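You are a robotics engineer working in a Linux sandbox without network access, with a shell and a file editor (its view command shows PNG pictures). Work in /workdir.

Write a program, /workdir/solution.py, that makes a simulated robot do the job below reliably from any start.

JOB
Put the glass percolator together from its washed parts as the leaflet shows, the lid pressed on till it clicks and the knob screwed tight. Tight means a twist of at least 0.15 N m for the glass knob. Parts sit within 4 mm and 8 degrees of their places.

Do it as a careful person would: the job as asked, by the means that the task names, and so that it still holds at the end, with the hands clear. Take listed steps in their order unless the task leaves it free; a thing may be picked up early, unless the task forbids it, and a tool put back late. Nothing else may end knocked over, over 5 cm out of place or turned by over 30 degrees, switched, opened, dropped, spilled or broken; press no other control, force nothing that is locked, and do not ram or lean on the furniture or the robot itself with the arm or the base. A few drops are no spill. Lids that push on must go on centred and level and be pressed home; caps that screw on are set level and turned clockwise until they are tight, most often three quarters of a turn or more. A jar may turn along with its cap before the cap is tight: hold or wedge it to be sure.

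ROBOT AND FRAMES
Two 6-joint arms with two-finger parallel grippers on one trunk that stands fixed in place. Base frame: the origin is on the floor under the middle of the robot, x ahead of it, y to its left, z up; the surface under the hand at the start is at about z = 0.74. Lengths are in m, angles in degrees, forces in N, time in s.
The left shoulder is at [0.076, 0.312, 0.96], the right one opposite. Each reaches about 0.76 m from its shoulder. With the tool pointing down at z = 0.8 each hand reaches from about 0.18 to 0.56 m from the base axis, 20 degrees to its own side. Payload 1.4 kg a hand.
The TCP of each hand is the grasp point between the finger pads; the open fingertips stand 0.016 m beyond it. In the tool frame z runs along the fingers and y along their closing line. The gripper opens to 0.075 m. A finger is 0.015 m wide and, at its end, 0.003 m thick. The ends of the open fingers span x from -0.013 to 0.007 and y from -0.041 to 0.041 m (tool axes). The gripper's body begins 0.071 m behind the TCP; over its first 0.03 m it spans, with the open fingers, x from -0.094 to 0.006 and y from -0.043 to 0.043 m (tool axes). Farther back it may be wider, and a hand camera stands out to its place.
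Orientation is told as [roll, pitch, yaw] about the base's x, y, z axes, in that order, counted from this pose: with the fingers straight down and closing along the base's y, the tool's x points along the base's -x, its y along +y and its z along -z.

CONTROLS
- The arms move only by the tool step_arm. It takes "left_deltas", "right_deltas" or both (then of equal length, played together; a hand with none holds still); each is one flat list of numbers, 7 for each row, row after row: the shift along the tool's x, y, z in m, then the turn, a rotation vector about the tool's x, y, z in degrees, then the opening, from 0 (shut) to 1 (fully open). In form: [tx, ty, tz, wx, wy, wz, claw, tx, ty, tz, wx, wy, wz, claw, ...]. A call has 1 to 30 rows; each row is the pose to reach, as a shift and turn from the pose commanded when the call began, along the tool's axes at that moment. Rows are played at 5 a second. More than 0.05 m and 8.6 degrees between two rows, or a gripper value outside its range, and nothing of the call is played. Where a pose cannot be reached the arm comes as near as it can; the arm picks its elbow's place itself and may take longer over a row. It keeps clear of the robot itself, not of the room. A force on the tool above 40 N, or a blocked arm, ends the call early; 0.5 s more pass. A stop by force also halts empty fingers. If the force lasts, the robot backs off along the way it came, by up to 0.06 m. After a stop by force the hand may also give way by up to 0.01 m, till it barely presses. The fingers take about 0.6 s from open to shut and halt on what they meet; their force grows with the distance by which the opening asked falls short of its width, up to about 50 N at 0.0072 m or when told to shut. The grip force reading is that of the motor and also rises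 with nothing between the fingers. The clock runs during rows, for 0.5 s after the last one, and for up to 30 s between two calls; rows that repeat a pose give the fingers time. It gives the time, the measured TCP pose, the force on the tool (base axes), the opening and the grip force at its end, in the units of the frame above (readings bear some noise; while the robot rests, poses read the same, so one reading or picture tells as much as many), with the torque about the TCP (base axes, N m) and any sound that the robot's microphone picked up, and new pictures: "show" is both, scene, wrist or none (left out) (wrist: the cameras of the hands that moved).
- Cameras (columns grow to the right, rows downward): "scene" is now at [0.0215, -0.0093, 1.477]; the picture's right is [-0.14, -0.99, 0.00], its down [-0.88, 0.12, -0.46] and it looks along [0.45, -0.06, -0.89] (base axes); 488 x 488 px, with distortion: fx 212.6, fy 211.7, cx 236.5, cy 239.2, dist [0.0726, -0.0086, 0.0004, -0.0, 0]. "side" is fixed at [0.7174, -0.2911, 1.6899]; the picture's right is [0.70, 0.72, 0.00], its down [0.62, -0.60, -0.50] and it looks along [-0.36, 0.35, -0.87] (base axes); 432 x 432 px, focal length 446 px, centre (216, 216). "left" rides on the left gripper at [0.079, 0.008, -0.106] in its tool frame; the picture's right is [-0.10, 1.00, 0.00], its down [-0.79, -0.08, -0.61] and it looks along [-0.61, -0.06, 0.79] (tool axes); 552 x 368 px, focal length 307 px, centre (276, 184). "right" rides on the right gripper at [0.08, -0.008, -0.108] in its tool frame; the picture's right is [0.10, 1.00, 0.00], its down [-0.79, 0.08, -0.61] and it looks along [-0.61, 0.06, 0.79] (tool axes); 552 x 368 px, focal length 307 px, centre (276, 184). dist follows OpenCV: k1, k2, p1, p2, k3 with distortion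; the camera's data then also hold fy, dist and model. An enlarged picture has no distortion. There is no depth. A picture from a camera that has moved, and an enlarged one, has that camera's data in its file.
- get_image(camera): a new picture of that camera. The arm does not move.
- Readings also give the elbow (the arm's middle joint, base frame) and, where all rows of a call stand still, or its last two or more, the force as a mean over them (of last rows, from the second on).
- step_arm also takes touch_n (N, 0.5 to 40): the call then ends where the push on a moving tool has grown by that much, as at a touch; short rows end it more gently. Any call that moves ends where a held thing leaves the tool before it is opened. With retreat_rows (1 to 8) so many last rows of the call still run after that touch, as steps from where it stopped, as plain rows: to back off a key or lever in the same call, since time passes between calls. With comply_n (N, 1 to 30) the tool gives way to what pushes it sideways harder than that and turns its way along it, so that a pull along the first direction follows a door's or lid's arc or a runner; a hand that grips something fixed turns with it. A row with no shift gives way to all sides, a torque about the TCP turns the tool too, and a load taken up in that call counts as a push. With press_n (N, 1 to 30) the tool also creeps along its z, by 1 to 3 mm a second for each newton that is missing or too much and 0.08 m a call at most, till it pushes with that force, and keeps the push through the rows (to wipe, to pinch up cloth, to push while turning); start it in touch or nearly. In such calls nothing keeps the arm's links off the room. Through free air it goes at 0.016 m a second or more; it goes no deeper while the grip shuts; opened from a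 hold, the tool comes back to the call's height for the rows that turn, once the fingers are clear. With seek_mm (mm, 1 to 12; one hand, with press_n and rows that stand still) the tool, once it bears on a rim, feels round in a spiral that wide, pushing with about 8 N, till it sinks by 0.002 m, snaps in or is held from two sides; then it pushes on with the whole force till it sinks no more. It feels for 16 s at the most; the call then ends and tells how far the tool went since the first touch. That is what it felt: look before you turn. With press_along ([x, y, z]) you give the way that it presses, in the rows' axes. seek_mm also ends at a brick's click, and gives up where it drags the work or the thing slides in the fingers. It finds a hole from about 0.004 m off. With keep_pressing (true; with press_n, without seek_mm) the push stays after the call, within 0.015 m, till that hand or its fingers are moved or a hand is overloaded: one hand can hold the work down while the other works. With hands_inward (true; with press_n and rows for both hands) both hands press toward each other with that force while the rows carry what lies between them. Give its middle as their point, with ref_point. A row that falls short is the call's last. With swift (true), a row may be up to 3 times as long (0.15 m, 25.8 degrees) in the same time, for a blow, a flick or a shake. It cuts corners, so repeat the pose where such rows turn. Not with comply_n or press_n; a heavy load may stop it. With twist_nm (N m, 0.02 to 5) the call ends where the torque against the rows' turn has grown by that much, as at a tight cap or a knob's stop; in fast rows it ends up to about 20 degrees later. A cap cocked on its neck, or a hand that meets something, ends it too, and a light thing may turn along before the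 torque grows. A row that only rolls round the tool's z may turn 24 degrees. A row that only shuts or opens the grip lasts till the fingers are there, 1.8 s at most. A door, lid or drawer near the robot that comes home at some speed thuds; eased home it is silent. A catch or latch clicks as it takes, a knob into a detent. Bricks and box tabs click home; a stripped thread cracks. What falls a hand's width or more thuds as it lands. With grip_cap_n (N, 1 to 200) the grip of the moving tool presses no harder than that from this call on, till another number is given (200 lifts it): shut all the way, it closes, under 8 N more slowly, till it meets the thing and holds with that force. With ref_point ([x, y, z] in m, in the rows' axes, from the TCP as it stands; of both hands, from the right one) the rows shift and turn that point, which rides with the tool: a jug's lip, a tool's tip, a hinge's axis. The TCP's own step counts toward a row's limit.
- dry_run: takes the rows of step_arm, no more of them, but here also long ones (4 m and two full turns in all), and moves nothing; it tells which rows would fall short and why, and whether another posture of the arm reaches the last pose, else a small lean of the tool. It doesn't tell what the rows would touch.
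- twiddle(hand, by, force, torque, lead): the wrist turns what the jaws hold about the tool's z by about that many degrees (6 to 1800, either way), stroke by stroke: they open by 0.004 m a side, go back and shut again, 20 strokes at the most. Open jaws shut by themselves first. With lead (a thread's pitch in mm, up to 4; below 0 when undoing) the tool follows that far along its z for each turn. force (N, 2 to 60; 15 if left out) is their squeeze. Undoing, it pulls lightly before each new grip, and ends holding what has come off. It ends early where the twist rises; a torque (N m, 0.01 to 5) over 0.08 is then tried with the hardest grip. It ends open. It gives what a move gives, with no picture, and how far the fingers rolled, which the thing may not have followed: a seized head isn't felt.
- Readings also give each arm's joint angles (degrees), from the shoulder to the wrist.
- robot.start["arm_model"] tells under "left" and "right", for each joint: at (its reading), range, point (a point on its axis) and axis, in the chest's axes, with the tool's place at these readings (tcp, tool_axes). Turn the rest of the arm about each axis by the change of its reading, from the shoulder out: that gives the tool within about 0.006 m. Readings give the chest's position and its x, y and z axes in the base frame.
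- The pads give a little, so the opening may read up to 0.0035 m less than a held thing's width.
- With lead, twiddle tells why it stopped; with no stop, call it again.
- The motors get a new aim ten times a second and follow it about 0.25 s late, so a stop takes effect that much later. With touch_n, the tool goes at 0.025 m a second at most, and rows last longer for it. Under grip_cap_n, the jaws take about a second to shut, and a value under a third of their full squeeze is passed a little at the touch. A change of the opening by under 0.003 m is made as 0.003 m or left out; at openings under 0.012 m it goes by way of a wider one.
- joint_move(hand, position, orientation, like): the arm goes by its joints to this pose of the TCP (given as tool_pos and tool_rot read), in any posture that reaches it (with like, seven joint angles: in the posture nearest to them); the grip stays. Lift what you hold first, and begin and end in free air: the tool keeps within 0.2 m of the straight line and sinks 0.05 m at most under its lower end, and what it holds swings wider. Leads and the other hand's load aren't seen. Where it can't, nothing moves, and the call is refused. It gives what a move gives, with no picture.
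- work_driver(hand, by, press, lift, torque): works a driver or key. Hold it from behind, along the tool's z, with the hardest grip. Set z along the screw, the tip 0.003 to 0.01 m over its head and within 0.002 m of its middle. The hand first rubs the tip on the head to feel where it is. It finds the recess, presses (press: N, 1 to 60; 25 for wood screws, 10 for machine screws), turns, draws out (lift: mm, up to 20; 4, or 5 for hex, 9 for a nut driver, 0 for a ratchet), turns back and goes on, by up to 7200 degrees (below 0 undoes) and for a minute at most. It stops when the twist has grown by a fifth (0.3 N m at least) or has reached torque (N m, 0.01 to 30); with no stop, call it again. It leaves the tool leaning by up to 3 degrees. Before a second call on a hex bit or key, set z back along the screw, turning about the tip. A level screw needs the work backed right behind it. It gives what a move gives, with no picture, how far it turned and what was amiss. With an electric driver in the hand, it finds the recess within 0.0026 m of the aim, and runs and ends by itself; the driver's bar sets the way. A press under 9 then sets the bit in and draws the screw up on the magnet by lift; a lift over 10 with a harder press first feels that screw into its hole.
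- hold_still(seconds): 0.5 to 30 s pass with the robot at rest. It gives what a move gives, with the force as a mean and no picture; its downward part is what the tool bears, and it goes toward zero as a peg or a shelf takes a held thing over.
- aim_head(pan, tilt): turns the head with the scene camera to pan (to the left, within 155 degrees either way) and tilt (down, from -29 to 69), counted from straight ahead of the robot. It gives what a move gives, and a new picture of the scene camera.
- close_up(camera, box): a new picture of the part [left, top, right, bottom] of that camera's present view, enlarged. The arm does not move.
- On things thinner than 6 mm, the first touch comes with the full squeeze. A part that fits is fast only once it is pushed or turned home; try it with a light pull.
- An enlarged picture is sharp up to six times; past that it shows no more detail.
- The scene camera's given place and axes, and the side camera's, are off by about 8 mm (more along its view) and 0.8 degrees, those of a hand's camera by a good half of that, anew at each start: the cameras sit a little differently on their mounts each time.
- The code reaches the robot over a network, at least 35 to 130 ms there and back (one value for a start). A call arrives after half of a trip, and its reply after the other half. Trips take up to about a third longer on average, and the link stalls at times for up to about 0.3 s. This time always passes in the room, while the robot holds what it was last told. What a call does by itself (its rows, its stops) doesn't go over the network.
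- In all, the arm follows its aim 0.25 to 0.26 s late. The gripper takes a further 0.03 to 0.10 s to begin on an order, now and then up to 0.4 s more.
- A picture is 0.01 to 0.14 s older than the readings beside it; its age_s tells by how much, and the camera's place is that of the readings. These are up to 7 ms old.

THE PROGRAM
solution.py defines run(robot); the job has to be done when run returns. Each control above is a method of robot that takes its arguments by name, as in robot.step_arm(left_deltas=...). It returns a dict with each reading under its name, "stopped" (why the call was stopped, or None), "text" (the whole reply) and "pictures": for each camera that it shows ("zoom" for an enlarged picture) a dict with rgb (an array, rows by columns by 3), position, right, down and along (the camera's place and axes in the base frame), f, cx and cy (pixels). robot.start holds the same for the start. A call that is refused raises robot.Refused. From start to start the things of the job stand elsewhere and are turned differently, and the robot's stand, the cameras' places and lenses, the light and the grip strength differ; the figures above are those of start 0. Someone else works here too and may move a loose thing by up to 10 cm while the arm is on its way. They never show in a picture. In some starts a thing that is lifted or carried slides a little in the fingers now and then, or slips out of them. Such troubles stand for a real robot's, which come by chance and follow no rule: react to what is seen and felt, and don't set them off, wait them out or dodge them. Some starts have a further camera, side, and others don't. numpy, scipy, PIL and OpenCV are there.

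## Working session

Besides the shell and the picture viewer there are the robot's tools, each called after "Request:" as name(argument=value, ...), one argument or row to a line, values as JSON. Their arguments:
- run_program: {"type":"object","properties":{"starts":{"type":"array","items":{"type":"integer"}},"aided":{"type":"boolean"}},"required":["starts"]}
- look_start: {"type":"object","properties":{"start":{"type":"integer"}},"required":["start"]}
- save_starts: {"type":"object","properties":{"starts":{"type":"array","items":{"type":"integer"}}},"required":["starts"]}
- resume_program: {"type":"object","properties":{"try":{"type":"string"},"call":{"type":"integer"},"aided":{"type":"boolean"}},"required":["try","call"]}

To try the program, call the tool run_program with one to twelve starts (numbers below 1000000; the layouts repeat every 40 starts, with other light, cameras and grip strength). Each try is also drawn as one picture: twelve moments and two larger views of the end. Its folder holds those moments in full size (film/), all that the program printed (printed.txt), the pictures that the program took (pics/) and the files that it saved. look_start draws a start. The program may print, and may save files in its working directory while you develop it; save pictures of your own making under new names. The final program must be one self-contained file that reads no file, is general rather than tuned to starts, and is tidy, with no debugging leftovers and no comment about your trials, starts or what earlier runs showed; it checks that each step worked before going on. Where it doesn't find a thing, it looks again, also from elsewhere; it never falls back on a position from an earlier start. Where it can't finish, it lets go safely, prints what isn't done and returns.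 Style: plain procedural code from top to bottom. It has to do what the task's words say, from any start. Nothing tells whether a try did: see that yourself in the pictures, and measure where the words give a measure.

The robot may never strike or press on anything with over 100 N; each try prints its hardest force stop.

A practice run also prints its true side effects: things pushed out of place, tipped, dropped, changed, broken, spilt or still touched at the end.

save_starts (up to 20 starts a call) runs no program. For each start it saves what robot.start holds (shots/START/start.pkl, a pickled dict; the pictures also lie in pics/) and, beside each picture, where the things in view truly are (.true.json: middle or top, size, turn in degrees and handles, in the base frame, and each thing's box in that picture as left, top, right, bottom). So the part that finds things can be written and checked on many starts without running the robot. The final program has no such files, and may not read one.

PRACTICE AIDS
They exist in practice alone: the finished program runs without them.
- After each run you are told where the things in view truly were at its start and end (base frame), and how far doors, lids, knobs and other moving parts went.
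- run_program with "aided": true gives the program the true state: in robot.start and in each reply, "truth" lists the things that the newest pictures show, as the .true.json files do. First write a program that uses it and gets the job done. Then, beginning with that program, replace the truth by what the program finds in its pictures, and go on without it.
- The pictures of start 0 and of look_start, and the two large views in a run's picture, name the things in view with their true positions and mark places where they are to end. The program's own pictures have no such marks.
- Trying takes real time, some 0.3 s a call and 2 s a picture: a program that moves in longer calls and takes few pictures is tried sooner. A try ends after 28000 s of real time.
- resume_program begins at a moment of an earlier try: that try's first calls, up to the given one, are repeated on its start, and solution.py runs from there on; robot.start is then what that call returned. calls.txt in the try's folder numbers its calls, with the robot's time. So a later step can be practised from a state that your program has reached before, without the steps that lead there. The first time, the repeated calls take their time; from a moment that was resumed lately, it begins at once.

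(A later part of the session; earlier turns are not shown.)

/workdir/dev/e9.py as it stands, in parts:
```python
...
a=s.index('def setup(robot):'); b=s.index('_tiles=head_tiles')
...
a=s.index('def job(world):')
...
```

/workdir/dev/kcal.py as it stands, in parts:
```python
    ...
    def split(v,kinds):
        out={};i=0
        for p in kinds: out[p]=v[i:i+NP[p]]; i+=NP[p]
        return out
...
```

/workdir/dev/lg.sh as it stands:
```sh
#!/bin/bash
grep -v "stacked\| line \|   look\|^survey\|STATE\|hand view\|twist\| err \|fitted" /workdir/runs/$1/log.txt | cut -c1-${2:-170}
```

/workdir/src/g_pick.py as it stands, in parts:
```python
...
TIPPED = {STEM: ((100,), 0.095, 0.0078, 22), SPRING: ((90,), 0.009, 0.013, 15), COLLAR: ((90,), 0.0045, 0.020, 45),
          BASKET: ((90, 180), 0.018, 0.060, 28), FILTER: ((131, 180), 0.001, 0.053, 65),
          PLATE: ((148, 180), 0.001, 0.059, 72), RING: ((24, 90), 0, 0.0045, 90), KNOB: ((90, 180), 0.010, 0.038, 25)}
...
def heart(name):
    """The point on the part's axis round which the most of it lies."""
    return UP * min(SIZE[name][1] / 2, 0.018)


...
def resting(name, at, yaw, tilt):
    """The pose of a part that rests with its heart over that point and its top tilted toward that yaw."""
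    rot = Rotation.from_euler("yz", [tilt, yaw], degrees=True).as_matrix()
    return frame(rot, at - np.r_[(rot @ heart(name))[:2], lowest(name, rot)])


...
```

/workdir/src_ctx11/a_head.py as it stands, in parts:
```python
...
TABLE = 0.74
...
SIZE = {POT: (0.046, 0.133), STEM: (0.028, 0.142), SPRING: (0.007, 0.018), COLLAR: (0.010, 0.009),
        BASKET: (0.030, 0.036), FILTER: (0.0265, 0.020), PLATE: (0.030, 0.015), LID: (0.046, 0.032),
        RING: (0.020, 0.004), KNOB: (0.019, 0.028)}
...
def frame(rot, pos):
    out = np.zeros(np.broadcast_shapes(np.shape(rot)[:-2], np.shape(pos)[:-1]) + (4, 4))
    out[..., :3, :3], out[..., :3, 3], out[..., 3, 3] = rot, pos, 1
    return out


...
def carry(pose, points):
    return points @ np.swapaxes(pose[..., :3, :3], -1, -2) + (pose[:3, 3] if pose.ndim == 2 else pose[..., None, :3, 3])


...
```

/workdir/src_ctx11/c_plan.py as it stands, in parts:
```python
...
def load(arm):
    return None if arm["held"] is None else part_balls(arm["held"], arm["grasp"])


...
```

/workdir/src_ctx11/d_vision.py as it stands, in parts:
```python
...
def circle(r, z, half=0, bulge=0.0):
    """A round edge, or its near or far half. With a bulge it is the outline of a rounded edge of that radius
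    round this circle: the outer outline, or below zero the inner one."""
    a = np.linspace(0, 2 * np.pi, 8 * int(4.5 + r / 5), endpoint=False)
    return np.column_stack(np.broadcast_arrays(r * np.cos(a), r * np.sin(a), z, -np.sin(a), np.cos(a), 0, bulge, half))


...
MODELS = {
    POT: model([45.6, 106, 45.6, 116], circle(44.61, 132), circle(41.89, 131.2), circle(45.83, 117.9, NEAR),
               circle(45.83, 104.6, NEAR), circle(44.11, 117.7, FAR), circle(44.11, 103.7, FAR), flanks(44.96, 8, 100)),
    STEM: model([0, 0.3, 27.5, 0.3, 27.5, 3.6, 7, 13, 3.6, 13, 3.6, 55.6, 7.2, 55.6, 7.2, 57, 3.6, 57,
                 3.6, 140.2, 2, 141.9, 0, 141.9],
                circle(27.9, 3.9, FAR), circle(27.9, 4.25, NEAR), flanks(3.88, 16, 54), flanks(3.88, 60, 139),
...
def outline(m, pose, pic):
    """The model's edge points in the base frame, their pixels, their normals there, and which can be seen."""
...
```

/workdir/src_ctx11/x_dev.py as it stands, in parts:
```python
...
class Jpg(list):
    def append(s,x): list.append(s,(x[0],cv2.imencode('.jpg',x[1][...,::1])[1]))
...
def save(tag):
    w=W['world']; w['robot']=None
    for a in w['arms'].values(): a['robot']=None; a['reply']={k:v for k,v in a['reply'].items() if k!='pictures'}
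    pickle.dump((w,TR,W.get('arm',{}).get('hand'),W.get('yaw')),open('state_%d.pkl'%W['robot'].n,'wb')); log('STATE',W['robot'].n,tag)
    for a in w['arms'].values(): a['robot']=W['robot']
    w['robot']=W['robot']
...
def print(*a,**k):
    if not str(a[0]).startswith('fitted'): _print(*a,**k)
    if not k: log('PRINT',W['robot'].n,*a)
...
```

```bash
cd /workdir; dev/lg.sh 064_start106 200 | head -50; dev/lg.sh 064_start102 200 | grep -B6 -A8 "out of reach" | head -40
```

```text
mount 0.87
mount 0.92
  21 route stem cost=4.43 left=0.0 yaw=26.75 pitch=-46.0 goal=[  0.49  -0.03   0.74  32.15 -46.  ]
  MOVED 37 percolator pot [0.418, -0.256, 0.806] [0.372, -0.235, 0.806] -165.0 -166.0 0
  37 picked stem grasp=[70.24 -0.36 84.49] open=7.0 pitch=-45.02 roll=0.24 true-pot [204.55 206.15] z 57 tilt 1 | bel [157.09 236.    58.98] F [ 1.  0. -1.]
  40 down stem  true-pot [ 78.55 192.15] z 0 tilt 1 | bel [ 31.94 221.64  -0.18] F [-0. -0.  1.]
  42 route stem cost=0.04 left=0.0 yaw=32.2 pitch=-22.0 goal=0.0
  59 picked stem grasp=[ 37.02  -0.08 104.41] open=7.0 pitch=-21.98 roll=0.03 true-pot [ 80.55 191.15] z 61 tilt 0 | bel [ 32.16 219.67  61.25] F [-1. -0. -1.]
PRINT 63 pump stem: the pot is not where it was
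  64 trouble stem  true-pot [  2.55 -74.85] z 162 tilt 1 | bel [-57.13 -54.   161.14] F [-0.  0. -1.]
  91 entered stem ok=1.0 true-pot [-0.45  0.15] z 22 tilt 3 | bel [-4.47 -0.82 23.49] F [-1. -0. -0.]
  93 lowered stem  true-pot [2.55 0.15] z 4 tilt 1 | bel [ 1.5  -0.55  4.39] F [-0. -1.  2.]
  96 released stem  true-pot [1.55 0.15] z 4 tilt 0 F [-1. -1. -0.]
  98 route spring cost=7.69 left=1.0 yaw=-36.47 pitch=-22.0 goal=[  0.46   0.12   0.74 -24.19 -22.  ]
  tipped basket spring s0.26 at [499.25 228.89 737.86] axis [-0.74  0.66 -0.11]
PRINT 103 basket spring: the basket spring is not where it was
  104 trouble spring  true-pot [ 99.55 474.15] z -2 tilt 90 F [-2. -0.  0.]
  117 route spring cost=9.27 left=1.0 yaw=-36.58 pitch=-22.0 goal=[  0.46   0.12   0.74   5.81 -22.  ]
  tipped basket spring s0.10 at [353.75 257.9  772.06] axis [ 0.02  1.   -0.  ]
PRINT 121 basket spring: the basket spring is not where it was
  122 trouble spring  true-pot [ 99.55 474.15] z -2 tilt 90 F [ 0.  0. -0.]
  135 route spring drag=1.31 left=0.0 how=[ 76.26 -30.  ] shift=[-0.04 -0.07  0.  ]
  tipped basket spring s0.12 at [355.65 198.45 724.34] axis [-1.    0.07 -0.03]
PRINT 139 basket spring: the basket spring is not where it was
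  140 trouble spring  true-pot [ 99.55 474.15] z -2 tilt 90 F [1. 2. 1.]
PRINT 153 basket spring: no hand can take the basket spring where it is
  154 trouble spring  true-pot [ 99.55 474.15] z -2 tilt 90 F [ 0. -0. -0.]
  215 route spring cost=2.88 left=0.0 yaw=-5.61 pitch=-40.0 goal=0.0
  tipped basket spring s0.55 at [ 726.55 -313.32  789.64] axis [ 1.    0.07 -0.06]
  218 route spring cost=8.97 left=0.0 yaw=4.22 pitch=-46.0 goal=[  0.34  -0.45   0.74 -58.12  36.  ]
PRINT 232 basket spring: the basket spring is not in the fingers
  233 trouble spring  true-pot [ 99.55 474.15] z -2 tilt 90 | bel [271.87 -91.3  107.88] F [ 3.  0. -1.]
  247 route spring cost=10.34 left=1.0 yaw=-36.48 pitch=-34.0 goal=[  0.46   0.09   0.74   2.34 -34.  ]
  tipped basket spring s0.31 at [505.17 222.05 735.1 ] axis [-0.7   0.71 -0.01]
  251 route spring cost=5.7 left=1.0 yaw=314.83 pitch=-46.0 goal=[   0.46    0.09    0.74 -117.66   36.  ]
  305 picked spring grasp=[-9.92 -1.11 28.25] open=12.5 pitch=34.79 roll=3.67 true-pot [ 97.55 474.15] z 40 tilt 89 | bel [ 76.46 461.92  50.92] F [-0.  1.  0.]
  309 down spring  true-pot [ 78.55 331.15] z -1 tilt 10 | bel [ 47.81 320.02  -1.14] F [-0.  1.  0.]
  311 route spring cost=0.36 left=0.0 yaw=44.39 pitch=-22.0 goal=0.0
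  329 picked spring grasp=[ 3.32 -0.3  20.4 ] open=13.3 pitch=-23.98 roll=0.49 true-pot [ 78.55 328.15] z 43 tilt 0 | bel [ 52.53 322.07  45.54] F [ 2.  1. -1.]
  357 entered spring ok=1.0 true-pot [0.55 0.15] z 141 tilt 2 | bel [  0.47  -1.16 140.81] F [-1. -0. -1.]
  359 lowered spring  true-pot [0.55 0.15] z 74 tilt 1 | bel [ 0.8  -0.42 73.98] F [ 1.  1. -0.]
  362 released spring  true-pot [0.55 0.15] z 62 tilt 0 F [-1. -0.  0.]
  365 route collar cost=1.73 left=1.0 yaw=-12.76 pitch=-28.0 goal=[  0.49   0.06   0.74 -29.13 -28.  ]
  385 picked collar grasp=[ 4.62  0.15 18.88] open=19.1 pitch=-26.52 roll=-0.84 true-pot [205.55 398.15] z 45 tilt 0 | bel [206.28 404.61  46.06] F [ 1.  0. -0.]
  388 down collar  true-pot [ 79.55 285.15] z 0 tilt 1 | bel [ 81.27 289.93  -0.43] F [ 0. -1.  1.]
  390 route collar cost=0.04 left=0.0 yaw=39.93 pitch=-22.0 goal=0.0
  407 picked collar grasp=[ 1.43 -0.05 19.59] open=18.3 pitch=-20.57 roll=-0.2 true-pot [ 81.55 287.15] z 46 tilt 1 | bel [ 78.35 289.68  46.5 ] F [ 1. -0. -0.]
  426 entered collar ok=1.0 true-pot [-1.45  0.15] z 139 tilt 3 | bel [ -2.42  -1.   139.27] F [-1. -0. -1.]
  428 lowered collar  true-pot [-0.45  0.15] z 81 tilt 0 | bel [-1.21 -0.07 81.32] F [ 0.  0. -1.]
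  431 released collar  true-pot [-0.45  0.15] z 80 tilt 0 F [-0. -1.  0.]
  350 route plate cost=0.0 left=1.0 yaw=-12.34 pitch=-22.0 goal=0.0
  367 picked plate grasp=[ 3.75  0.06 20.26] open=16.9 pitch=-22.47 roll=-0.09 true-pot [ 99.2  198.78] z 46 tilt 0 | bel [ 97.29 201.28  46.08] F [ 1.  0. -0.]
  385 entered plate ok=1.0 true-pot [ 0.2  -1.22] z 142 tilt 0 | bel [ -0.7    0.43 142.97] F [ 1. -2. -0.]
  387 lowered plate  true-pot [ 0.2  -1.22] z 126 tilt 0 | bel [ -0.53   0.37 126.87] F [-1. -0. -0.]
  390 released plate  true-pot [ 0.2  -1.22] z 125 tilt 0 F [0. 0. 0.]
  393 route lid cost=2.13 left=0.0 yaw=82.02 pitch=-22.0 goal=0.0
  !! 400 None ["right hand out of reach, approached as far as the arm can: row 5 (row 5: the arm would meet the robot's body; short by 0.004 m and 0.0 degrees)"]
PRINT 400 pot lid: the right arm stopped: out of reach
  401 trouble lid  true-pot [-218.8  -363.22] z 0 tilt 0 F [ 2. -1. -0.]
  415 route lid cost=3.35 left=0.0 yaw=-67.98 pitch=0.0 goal=[ 0.34 -0.3   0.74 -0.02  0.  ]
  429 picked lid grasp=[-1.77  0.03 35.53] open=28.9 pitch=-0.04 roll=0.39 true-pot [-177.8  -363.22] z 44 tilt 0 | bel [-177.09 -363.75   42.55] F [ 0.  0. -1.]
  432 down lid  true-pot [ -89.8  -299.22] z 0 tilt 0 | bel [ -88.17 -299.06   -1.06] F [-0. -1.  2.]
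  434 route lid cost=0.03 left=0.0 yaw=-0.07 pitch=-22.0 goal=0.0
  447 picked lid grasp=[ 8.43 -0.05 35.35] open=28.9 pitch=-21.94 roll=0.2 true-pot [ -89.8  -300.22] z 44 tilt 0 | bel [ -88.08 -298.99   43.31] F [ 1. -1. -1.]
  466 entered lid ok=1.0 true-pot [ 0.2  -2.22] z 128 tilt 1 | bel [ -0.47  -0.78 128.5 ] F [1. 1. 0.]
  467 lowered lid  true-pot [ 0.2  -2.22] z 128 tilt 1 | bel [ -0.47  -0.78 128.5 ] F [1. 1. 0.]
```

```bash
cd /workdir; cat dev/pv.py; python3 - <<'EOF'
import pickle
P=pickle.load(open('runs/064_start126/pics.pkl','rb'))
print([(i,n) for i,(n,_) in enumerate(P) if 'knob' in n][:60])
EOF
sed -n 1,200p src/d_vision.py
```

```text
from lib import *
d=sorted(glob.glob('/workdir/runs/*'))[-1] if sys.argv[1]=='-' else sorted(glob.glob('/workdir/runs/'+sys.argv[1]+'*'))[0]
P=pickle.load(open(d+'/pics.pkl','rb'))
if len(sys.argv)==2: print(d,[(i,t) for i,(t,_) in enumerate(P)]); sys.exit()
idx=[]
for a in sys.argv[2].split(','):
    if re.match(r'^-?\d+$',a): idx.append(int(a))
    elif re.match(r'^-?\d*:-?\d*$',a): idx+=list(range(len(P)))[slice(*[int(x) if x else None for x in a.split(':')])]
    else: idx+=[i for i,(t,_) in enumerate(P) if re.search(a,t)]
ims=[]
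for i in idx:
    im=cv2.imdecode(P[i][1],1)
    if im.shape[1]==552: im=np.ascontiguousarray(im[::-1,::-1])
    cv2.putText(im,'%d %s'%(i,P[i][0]),(4,18),0,0.6,(255,255,0),2); ims.append(im)
n=int(sys.argv[3]) if len(sys.argv)>3 else 4
sheet(ims,'/workdir/tmp/a.png',min(n,len(ims)),min(1,1600/(552*n)))
[(154, 'glass knob 0.53'), (155, 'tipped glass knob 0.82'), (156, 'glass knob 0.81'), (157, 'glass knob 0.79'), (158, 'glass knob 0.17'), (159, 'glass knob 0.78'), (160, 'glass knob 0.89'), (161, 'picked glass knob'), (162, 'down glass knob'), (163, 'glass knob 0.45'), (164, 'tipped glass knob 0.46'), (165, 'glass knob 0.37'), (166, 'glass knob 0.47'), (167, 'glass knob 0.49'), (168, 'glass knob 0.57'), (169, 'glass knob 0.48'), (170, 'picked glass knob'), (171, 'down glass knob'), (172, 'glass knob 0.24'), (173, 'tipped glass knob 0.42'), (174, 'glass knob 0.36'), (175, 'glass knob 0.40'), (176, 'glass knob 0.37'), (177, 'glass knob 0.32'), (178, 'glass knob 0.34'), (179, 'glass knob 0.35'), (180, 'glass knob 0.35'), (181, 'picked glass knob'), (182, 'glass knob 0.28'), (183, 'glass knob 0.36'), (185, 'glass knob 0.31'), (186, 'glass knob 0.32'), (188, 'glass knob 0.31'), (189, 'glass knob 0.34'), (191, 'glass knob 0.25'), (192, 'glass knob 0.33'), (194, 'glass knob 0.35'), (195, 'glass knob 0.38'), (197, 'glass knob 0.33'), (198, 'glass knob 0.36'), (200, 'glass knob 0.29'), (201, 'glass knob 0.35'), (203, 'entered glass knob'), (204, 'lowered glass knob'), (205, 'released glass knob'), (207, 'in glass knob 0.15'), (208, 'trouble glass knob'), (209, 'glass knob 0.36'), (210, 'glass knob 0.34'), (211, 'glass knob 0.34'), (212, 'glass knob 0.36'), (213, 'glass knob 0.35'), (214, 'glass knob 0.35'), (215, 'glass knob 0.37'), (216, 'picked glass knob'), (217, 'glass knob 0.34'),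 (218, 'glass knob 0.37'), (220, 'glass knob 0.31'), (221, 'glass knob 0.28'), (223, 'glass knob 0.33')]

# ---------------------------------------------------------------- edge models in pictures

def prepare(shot, camera=None):
    """A picture with its gradients. The camera's frame is the picture's own unless one is given."""
    rgb = shot["rgb"].astype(np.float32)
    red, green, blue = np.moveaxis(rgb, 2, 0)
    lab = cv2.GaussianBlur(np.dstack([rgb.mean(2), (red - blue) * 0.6, (red + blue - 2 * green) * 0.35]), (0, 0), 0.8)
    gx, gy = cv2.Sobel(lab, -1, 1, 0, scale=0.125), cv2.Sobel(lab, -1, 0, 1, scale=0.125)
    return {"rgb": shot["rgb"], "lab": lab, "gx": gx, "gy": gy, "free": np.ones(lab.shape[:2], bool),
            "grain": float(np.median(np.sqrt((gx[::3, ::3] ** 2 + gy[::3, ::3] ** 2).sum(2)))),
            "camera": camera_of(shot) if camera is None else camera,
            "f": shot["f"], "centre": np.array([shot["cx"], shot["cy"]]) - 0.5}


def camera_of(shot):
    return frame(Rotation.from_matrix(np.c_[shot["right"], shot["down"], shot["along"]]).as_matrix(), shot["position"])


def project(pic, points):
    x = (points - pic["camera"][:3, 3]) @ pic["camera"][:3, :3]
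    return pic["centre"] + pic["f"] * x[..., :2] / np.maximum(x[..., 2:], 1e-3), x[..., 2]


def ray(pic, uv):
    x = (np.asarray(uv, float) - pic["centre"]) / pic["f"]
    return np.concatenate([x, np.ones_like(x[..., :1])], -1) @ pic["camera"][:3, :3].T


def onto_plane(pic, uv, z):
    eye, way = pic["camera"][:3, 3], ray(pic, uv)
    return eye + way * (z - eye[2]) / np.minimum(way[..., 2:], -1e-3)


def edge_offsets(pic, uv, normal, span):
    """For each point the offset along its normal to the best edge nearby, and that edge's strength (0 to 1)."""
    s = np.arange(-np.ceil(span) - 1, np.ceil(span) + 1.01, 0.5 if span < 8 else 1.0)
    tangent = np.c_[-normal[:, 1], normal[:, 0]]
    across, sideways = 0, 0
    for shift in (-1.5, 0, 1.5):
        xy = ((uv + shift * tangent)[:, None] + s[:, None] * normal[:, None]).astype(np.float32)
        gx, gy = (cv2.remap(pic[k], xy, None, cv2.INTER_LINEAR) for k in ("gx", "gy"))
        across = across + (gx * normal[:, :1, None] + gy * normal[:, 1:, None]) / 3
        sideways = sideways + (gx * tangent[:, :1, None] + gy * tangent[:, 1:, None]) / 3
    g = np.linalg.norm(across, axis=2)
    clean = np.maximum(g ** 2 - 6 * (sideways ** 2).sum(2), 0)
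    strength = (clean / (g ** 2 + (1.5 * pic["grain"] + 0.8) ** 2))[:, 1:-1]
    peak = (g[:, 1:-1] >= g[:, :-2]) & (g[:, 1:-1] > g[:, 2:])
    merit = peak * strength * g[:, 1:-1] ** 0.3 * np.exp(-(s[1:-1] / span) ** 2 * 1.5)
    k, i = merit.argmax(1), np.arange(len(uv))
    a, b, c = g[i, k], g[i, k + 1], g[i, k + 2]
    fine = np.clip(0.5 * (a - c) / np.minimum(a - 2 * b + c, -1e-6), -0.5, 0.5)
    return s[k + 1] + fine * (s[1] - s[0]), np.where(merit[i, k] > 0, strength[i, k], 0)


NEAR, FAR = 1, -1


def circle(r, z, half=0, bulge=0.0):
    """A round edge, or its near or far half. With a bulge it is the outline of a rounded edge of that radius
    round this circle: the outer outline, or below zero the inner one."""
    a = np.linspace(0, 2 * np.pi, 8 * int(4.5 + r / 5), endpoint=False)
    return np.column_stack(np.broadcast_arrays(r * np.cos(a), r * np.sin(a), z, -np.sin(a), np.cos(a), 0, bulge, half))


def flanks(r, low, high):
    """The two outlines of a cylinder."""
    z = np.linspace(low, high, 7 + 2 * int((high - low) / 8))[1:-1]
    return np.vstack([np.column_stack(np.broadcast_arrays(0, 0, z, 0, 0, 1, side, 0)) for side in (r, -r)])


def wire(points, radius):
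    """The two outlines of a bent wire."""
    along = unit(np.gradient(points, axis=0))
    return np.vstack([np.column_stack([points, along, np.full(len(points), side), np.zeros(len(points))])
                      for side in (radius, -radius)])


def coil(r, turns, heights, radius):
    t = np.linspace(turns[0], turns[-1], 180)
    return wire(np.c_[r * np.cos(2 * np.pi * t), r * np.sin(2 * np.pi * t), np.interp(t, turns, heights)], radius)


def model(profile, *edges):
    """Edges, and the profile (r, z, r, z, ...) of a solid of revolution just inside them that hides what is behind."""
    e = np.vstack(edges)
    return {"at": e[:, :3] / 1000, "along": e[:, 3:6], "bulge": e[:, 6] / 1000, "half": e[:, 7],
            "profile": np.reshape(profile, (-1, 2)) / 1000}


MODELS = {
    POT: model([45.6, 106, 45.6, 116], circle(44.61, 132), circle(41.89, 131.2), circle(45.83, 117.9, NEAR),
               circle(45.83, 104.6, NEAR), circle(44.11, 117.7, FAR), circle(44.11, 103.7, FAR), flanks(44.96, 8, 100)),
    STEM: model([0, 0.3, 27.5, 0.3, 27.5, 3.6, 7, 13, 3.6, 13, 3.6, 55.6, 7.2, 55.6, 7.2, 57, 3.6, 57,
                 3.6, 140.2, 2, 141.9, 0, 141.9],
                circle(27.9, 3.9, FAR), circle(27.9, 4.25, NEAR), flanks(3.88, 16, 54), flanks(3.88, 60, 139),
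                circle(3.88, 140.45), circle(2.19, 142.1), circle(7.52, 57.3)),
    SPRING: model([], coil(5.82, [0, 0.72, 5.3, 6.02], [0.8, 0.85, 17.35, 17.4], 0.63)),
    COLLAR: model([4.8, 0.3, 9.3, 0.3, 9.3, 8.6, 5.6, 8.6, 4.8, 0.3],
                  circle(8.86, 8.11, FAR, 1.02), circle(8.86, 1.02, NEAR, 1.02), flanks(9.88, 1, 8),
                  circle(5.43, 9.1, NEAR), circle(4.58, 7.98, FAR), circle(9.9, 8.4, NEAR)),
    BASKET: model([5, 0.3, 29, 0.3, 29.5, 2, 29.5, 35.6, 28.2, 35.6, 28.2, 2, 5.9, 2, 5.9, 35.5, 5, 35.5, 5, 0.3],
                  circle(29.93, 35.9), circle(27.86, 35.9), circle(28.55, 1.38, NEAR, 1.38), flanks(29.93, 2, 34),
                  circle(6.18, 35.85), circle(4.52, 35.85), flanks(6.18, 10, 34)),
    FILTER: model([7.5, 0.3, 26, 0.3, 26, 1.2, 10, 1.2, 10, 18.6, 7.5, 18.6, 7.5, 0.3],
                  circle(26.4, 1.57, FAR), circle(26.4, 1.39, NEAR), circle(9.65, 18.6, FAR, 0.71),
                  flanks(10.36, 3, 19), circle(7.03, 19.72, NEAR), circle(7.1, 19.52, FAR), circle(10.36, 1.84, NEAR)),
    PLATE: model([5, 0.3, 29, 0.3, 29, 1.5, 8.4, 1.5, 8.4, 13.5, 7.5, 14.5, 5, 14.5, 5, 0.3],
                 circle(29.47, 1.83), circle(6.87, 13.5, FAR, 1.96), flanks(8.83, 3, 14), circle(4.55, 14.9),
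                 circle(8.17, 15, NEAR), circle(8.83, 1.83, NEAR)),
    LID: model([40, 0.3, 40, 7.3, 45.5, 7.3, 45.5, 9.6, 19, 17.9, 13.7, 17.9, 13.7, 31.5, 12.2, 31.5, 12.2, 15],
               circle(45.86, 9.87), circle(45.86, 7.02, NEAR), circle(14, 31.86), circle(11.85, 31.86),
               flanks(14, 20, 31), circle(14, 18.17, NEAR)),
    RING: model([16.1, 0.6, 19.4, 0.6, 19.4, 2.7, 16.1, 2.7, 16.1, 0.6], circle(19.05, 2.49, FAR, 0.85),
                circle(19.05, 0.85, NEAR, 0.85), circle(16.36, 2.54, NEAR, -0.8), circle(16.36, 0.8, FAR, -0.8)),
    KNOB: model([0, 0.3, 18.6, 0.3, 18.6, 17.4, 16.8, 22.7, 10, 27.6, 0, 27.6],
                circle(19.02, 17.62), circle(17.07, 22.98), circle(9.97, 28.03),
                circle(18.72, 0.3, NEAR, 0.3), flanks(19.02, 1, 17)),
}


def behind_solid(profile, points, eye):
    """Which points a solid of revolution hides from the eye (all in the solid's frame)."""
    way = unit(eye - points)
    climb = np.where(np.abs(way[:, 2:]) < 1e-4, 1e-4, way[:, 2:])
    r0, z0 = profile[:-1].T
    dr, dz = np.diff(profile, axis=0).T
    t0, dt = (z0 - points[:, 2:]) / climb, dz / climb
    ax, ay = points[:, :1] + way[:, :1] * t0, points[:, 1:2] + way[:, 1:2] * t0
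    bx, by = way[:, :1] * dt, way[:, 1:2] * dt
    a, b, c = bx * bx + by * by - dr * dr, ax * bx + ay * by - r0 * dr, ax * ax + ay * ay - r0 * r0
    root = b * b - a * c
    out = np.zeros(len(points), bool)
    for sign in (-1, 1):
        s = (-b + sign * np.sqrt(np.maximum(root, 0))) / np.where(a == 0, 1e-18, a)
        out |= ((root > 1e-9 * b * b) & (s >= 0) & (s <= 1) & (t0 + s * dt > 0.0005)).any(1)
    return out


def behind_hull(planes, points, eye, margin=0.0004):
    """Which points a convex body, given by its planes, hides from the eye."""
    here, there = points @ planes[:, :3].T + planes[:, 3] - margin, planes[:, :3] @ eye + planes[:, 3] - margin
    cut = here / np.where(here == there, 1e-12, here - there)
    enter = np.where(here > 0, np.where(there > 0, np.inf, cut), 0).max(1)
    return enter < np.where((there > 0) & (here <= 0), cut, 1).min(1)


def outline(m, pose, pic):
    """The model's edge points in the base frame, their pixels, their normals there, and which can be seen."""
    camera = pic["camera"][:3, 3]
    eye = (camera - pose[:3, 3]) @ pose[:3, :3]
    t, bulge = m["along"], m["bulge"][:, None]
    v = eye - m["at"]
    v = v - t * (v * t).sum(1, keepdims=True)
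    lean = np.minimum(np.abs(bulge) / np.linalg.norm(v, axis=1, keepdims=True), 1)
    local = m["at"] + bulge * np.sqrt(1 - lean ** 2) * np.cross(t, unit(v)) + np.abs(bulge) * lean * unit(v)
    points = carry(pose, local)
    uv, depth = project(pic, points)
    d = unit(project(pic, points + 1e-5 * t @ pose[:3, :3].T)[0] - uv + 1e-12)
    seen = (depth > 0.02) & (m["half"] * ((eye - m["at"]) * m["at"])[:, :2].sum(1) >= 0)
    seen &= ~behind_solid(m["profile"], local, eye)
    if not len(m["profile"]):
        # A bare wire: its nearer runs hide the farther ones.
        spine, near = project(pic, carry(pose, m["at"][:len(uv) // 2]))
        width = 1.25 * m["bulge"][0] * pic["f"] / near
        seen &= ~((((uv[:, None] - spine) ** 2).sum(2) < width ** 2) & (near < depth[:, None] - 0.0008)).any(1)
    return points, uv, np.c_[d[:, 1], -d[:, 0]], seen


def in_view(pic, points, uv):
    """Which points lie in the picture and behind nothing that is known to be in the way."""
    camera = pic["camera"][:3, 3]
    seen = (uv > 2).all(1) & (uv < np.array(pic["free"].shape[::-1]) - 3).all(1)
    for planes in pic.get("hulls", ()):
        seen &= ~behind_hull(planes, points, camera)
    for profile, pose in pic.get("solids", ()):
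        back = np.linalg.inv(pose)
        seen &= ~behind_solid(profile, carry(back, points), carry(back, camera))
    return seen


def fit(m, pose, pics, slack=(0.02, 0.02, 0.02, 6, 6, 0.01), prior=None, spans=(6, 5, 4, 3, 2.5, 2, 2)):
    """Pull the model's pose onto the edges in the pictures. Slack is how far it may stray from the prior along the
    base's axes and about its own. Gives the pose, the share of its edges that was found, and the covariance."""
    prior = pose if prior is None else prior
    stiff = np.diag(1 / np.square(np.r_[slack[:3], np.radians(slack[3:])]))
    stiff[3:, 3:] = prior[:3, :3] @ stiff[3:, 3:] @ prior[:3, :3].T
    score, info = 0.0, stiff
    for span in spans:
        rows, offsets, strengths, total = [], [], [], 0
        for pic in pics:
            points, uv, normal, seen = outline(m, pose, pic)
            total += seen.sum()
            seen &= in_view(pic, points, uv)
            if seen.sum() < 8:
                continue
            points, uv, normal = points[seen], uv[seen], normal[seen]
            offset, strength = edge_offsets(pic, uv, normal, span)
            pull = np.c_[pic["f"] * normal, -((uv - pic["centre"]) * normal).sum(1)] @ pic["camera"][:3, :3].T
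            pull /= project(pic, points)[1][:, None]
```

```bash
cd /workdir; python3 dev/pv.py 064_start126 154:162,163,164,168,173,175,177,209,215 4; sed -n 200,300p src/d_vision.py
```

```text
            pull /= project(pic, points)[1][:, None]
            rows.append(np.c_[pull, np.cross(points - pose[:3, 3], pull)])
            offsets.append(offset)
            strengths.append(strength)
        if not rows:
            return pose, 0.0, np.linalg.inv(stiff)
        rows, offsets, strengths = np.vstack(rows), np.concatenate(offsets), np.concatenate(strengths)
        off = np.r_[pose[:3, 3] - prior[:3, 3], turn_of(pose[:3, :3] @ prior[:3, :3].T)]
        step = np.zeros(6)
        for width in np.geomspace(span * 0.6, 0.45 + 0.1 * span, 5):
            weight = 0.5 * strengths / (1 + ((offsets - rows @ step) / width) ** 2) ** 2
            info = rows.T @ (rows * weight[:, None]) + stiff
            step = np.linalg.solve(info, rows.T @ (weight * offsets) - stiff @ off)
        score = np.sum(strengths / (1 + (offsets - rows @ step) ** 4)) / max(len(rows), 0.3 * total)
        pose = frame(turn(step[3:]) @ pose[:3, :3], pose[:3, 3] + step[:3])
    return pose, score, np.linalg.inv(info)


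def polish(m, found, pics, slack, prior):
    """Fit again from poses that look much alike, to get out of a fit to the wrong one of two close edges."""
    pivot = m["at"].mean(0)
    radius = np.linalg.norm(m["at"] - pivot, axis=1).mean()
    for _ in range(3):
        pose = found[0]
        middle = carry(pose, pivot)
        line = middle - pics[0]["camera"][:3, 3]
        pixel = np.linalg.norm(line) / pics[0]["f"]
        across = unit(np.cross(line, pose[:3, 2]))
        guesses = []
        for sign in (-1, 1):
            rot = turn(across * sign * min(4 * pixel / radius, np.radians(slack[3])))
            guesses += [frame(rot @ pose[:3, :3], middle + rot @ (pose[:3, 3] - middle)),
                        shifted(pose, line * sign * 3 * pixel / radius), shifted(pose, pose[:3, 2] * sign * 5 * pixel)]
        best = max((fit(m, guess, pics, slack, prior, (4, 3, 2, 2)) for guess in guesses), key=lambda x: x[1])
        if best[1] < found[1] + 0.02:
            break
        found = best
    return found


def edge_field(pic, blur):
    """How strong the edges are, by doubled direction, as two channels."""
    if ("field", blur) not in pic:
        gx, gy = pic["gx"], pic["gy"]
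        xx, yy, xy = ((a * b).sum(2) for a, b in ((gx, gx), (gy, gy), (gx, gy)))
        field = np.dstack([xx - yy, 2 * xy]) / (xx + yy + (2 * pic["grain"] + 1) ** 2)[..., None]
        pic["field", blur] = cv2.GaussianBlur(field * pic["free"][..., None], (0, 0), blur)
    return pic["field", blur]


def slide(m, pose, pic, window, blur=1.6, count=3):
    """Slide the model's outline over the picture by up to so many pixels: the best shifts, with their scores."""
    _, uv, normal, seen = outline(m, pose, pic)
    seen &= (uv > -window).all(1) & (uv < np.array(pic["free"].shape[::-1]) + window).all(1)
    if seen.sum() < 8:
        return []
    uv, normal = np.rint(uv[seen]).astype(int), normal[seen]
    low, high = uv.min(0), uv.max(0)
    stamp = np.zeros((high[1] - low[1] + 1, high[0] - low[0] + 1, 2), np.float32)
    doubled = np.c_[normal[:, 0] ** 2 - normal[:, 1] ** 2, 2 * normal.prod(1)]
    np.add.at(stamp, (uv[:, 1] - low[1], uv[:, 0] - low[0]), doubled)
    shift = np.float32([[1, 0, window - low[0]], [0, 1, window - low[1]]])
    size = stamp.shape[1] + 2 * window, stamp.shape[0] + 2 * window
    area = cv2.warpAffine(edge_field(pic, blur), shift, size, flags=cv2.INTER_NEAREST)
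    match = cv2.matchTemplate(area, stamp, cv2.TM_CCORR) / len(uv)
    v, u = np.nonzero(match >= cv2.dilate(match, np.ones((7, 7))))
    return [(match[v[k], u[k]], np.array([u[k], v[k]]) - window) for k in np.argsort(-match[v, u])[:count]]


def locate(m, poses, pic, aside=0.03, deep=0.02, tries=4, tilt=6.0, spin=0.01):
    """Search across and along the line of sight round each of the expected poses, then fit the best finds."""
    eye, found = pic["camera"][:3, 3], []
    for pose in poses:
        middle = carry(pose, m["at"].mean(0))
        z = project(pic, middle)[1]
        size = np.ptp(m["at"], axis=0).max() * pic["f"] / z
        for dz in np.linspace(-deep, deep, 1 + 2 * int(deep / z * size / 7 + 0.6)) if deep / z * size > 2.8 else [0]:
            guess = shifted(pose, (middle - eye) * dz / z)
            for score, shift in slide(m, guess, pic, int(np.clip(aside * pic["f"] / z, 2, 250))):
                found.append((score, shifted(guess, pic["camera"][:3, :2] @ shift * (z + dz) / pic["f"])))
    found.sort(key=lambda x: -x[0])
    slack = (0.01, 0.01, 0.01, tilt, tilt, spin)
    fits = [(fit(m, guess, [pic], slack), guess) for _, guess in found[:tries]]
    best, guess = max(fits, key=lambda x: x[0][1], default=((poses[0], 0.0, None), None))
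    if best[1] < 0.15:
        return best
    return polish(m, best, [pic], slack, frame(swing(best[0][:3, 2], guess[:3, 2]) @ best[0][:3, :3], best[0][:3, 3]))


# One finger's corners (x, distance from its pad, z in mm): its outline as its camera sees it, and its two bodies.
FINGER_OUTLINE = np.array([[-45.5, 1.64, -29.1], [-9.2, -0.22, 13.06], [4.39, 0.18, 15.85], [4.39, 2.85, 15.04],
                           [4.64, 7.59, -12.16], [4.88, 24.15, -52.24]])
FINGER_WAIST = [[4.6, 0.5, -12.2], [4.6, 7.6, -12.2], [-31, 0.9, -12.2], [-31, 7.6, -12.2]]
FINGER_BODIES = (FINGER_WAIST + [[4.4, 0, 15.9], [4.4, 2.9, 15.1], [-10, 0, 14], [-10, 2.9, 14]],
                 FINGER_WAIST + [[5, 3, -64], [5, 25, -52], [6, 25, -64], [-73, 2.5, -64], [-73, 25, -64]])
RAILS = [[x, y, z] for x in (-94, 7) for y in (-62, 62) for z in (-62.5, -90)]


def both_fingers(corners, gap):
    return [(np.array(corners) + [0, gap * 500, 0]) * [1, side, 1] for side in (1, -1)]
```

View /workdir/tmp/a.png

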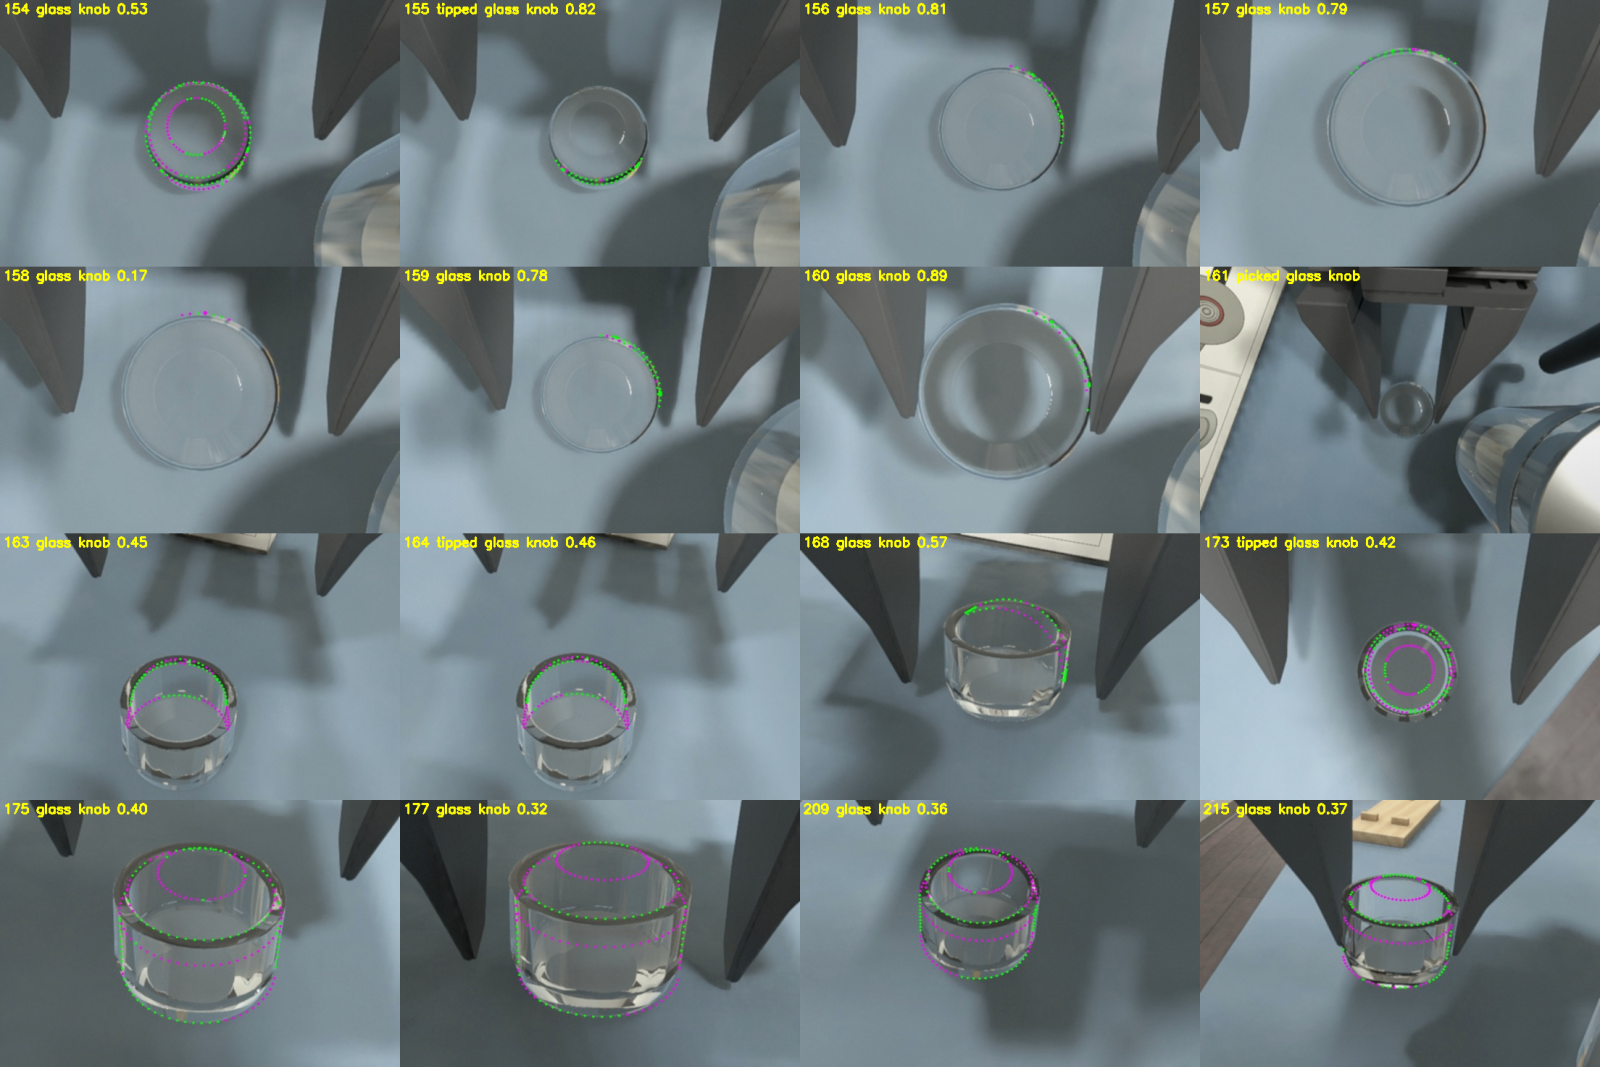

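```bash
cd /workdir/dev; cat lib.py | head -40; cat > t4.py <<'EOF'
from rt import *
ims=[]
for n in TIPPED:
    row=[]
    for tilt in (0,)+TIPPED[n][0]:
        for el,yaw in ((88,0),(45,0),(45,180)) if tilt%180 else ((88,0),(45,0)):
            pose=resting(n,np.array([0,0,TABLE]),yaw,tilt); c=carry(pose,heart(n))
            al=np.array([np.cos(np.radians(el)),0,-np.sin(np.radians(el))]); r=np.array([0,-1.,0]); d=np.cross(al,r)
            pic={'camera':frame(np.c_[r,d,al],c-0.15*al),'f':0.15*75/max(SIZE[n][0],min(SIZE[n][1],0.05)/1.5,0.012),'centre':np.array([100.,100])}
            pts,uv,nn,seen=outline(MODELS[n],pose,pic); im=np.zeros((200,200,3),np.uint8)
            for u,v in uv[seen]: cv2.circle(im,(int(u),int(v)),1,(255,255,255),-1)
            cv2.putText(im,'%s %d n%d'%(n.split()[1],tilt,seen.sum()),(2,12),0,0.45,(255,255,0),1); row.append(im)
    ims.append(np.hstack(row+[np.zeros((200,200,3),np.uint8)]*(8-len(row))))
from PIL import Image
Image.fromarray(np.vstack(ims)).save('/workdir/tmp/a.png')
EOF
python3 t4.py; ls ../runs/064_start126/pics | head -8; ls ../runs/064_start126/pics | wc -l; du -sh ../runs; df -h /workdir | tail -1
```

```text
import sys,pickle,glob,types,time,json,os,re
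sys.path.insert(0,'/workdir/dev')
from plot import *
def use(*files):
    g=sys._getframe(1).f_globals
    for f in files: exec(compile(open('/workdir/src/'+f).read(),f,'exec'),g)
np.set_printoptions(precision=2,suppress=True,linewidth=220)
000_left.json
000_left.png
000_right.json
000_right.png
000_scene.json
000_scene.png
000_side.json
000_side.png
750
14G	../runs
/dev/vda        252G   16G   66G  20% /
```

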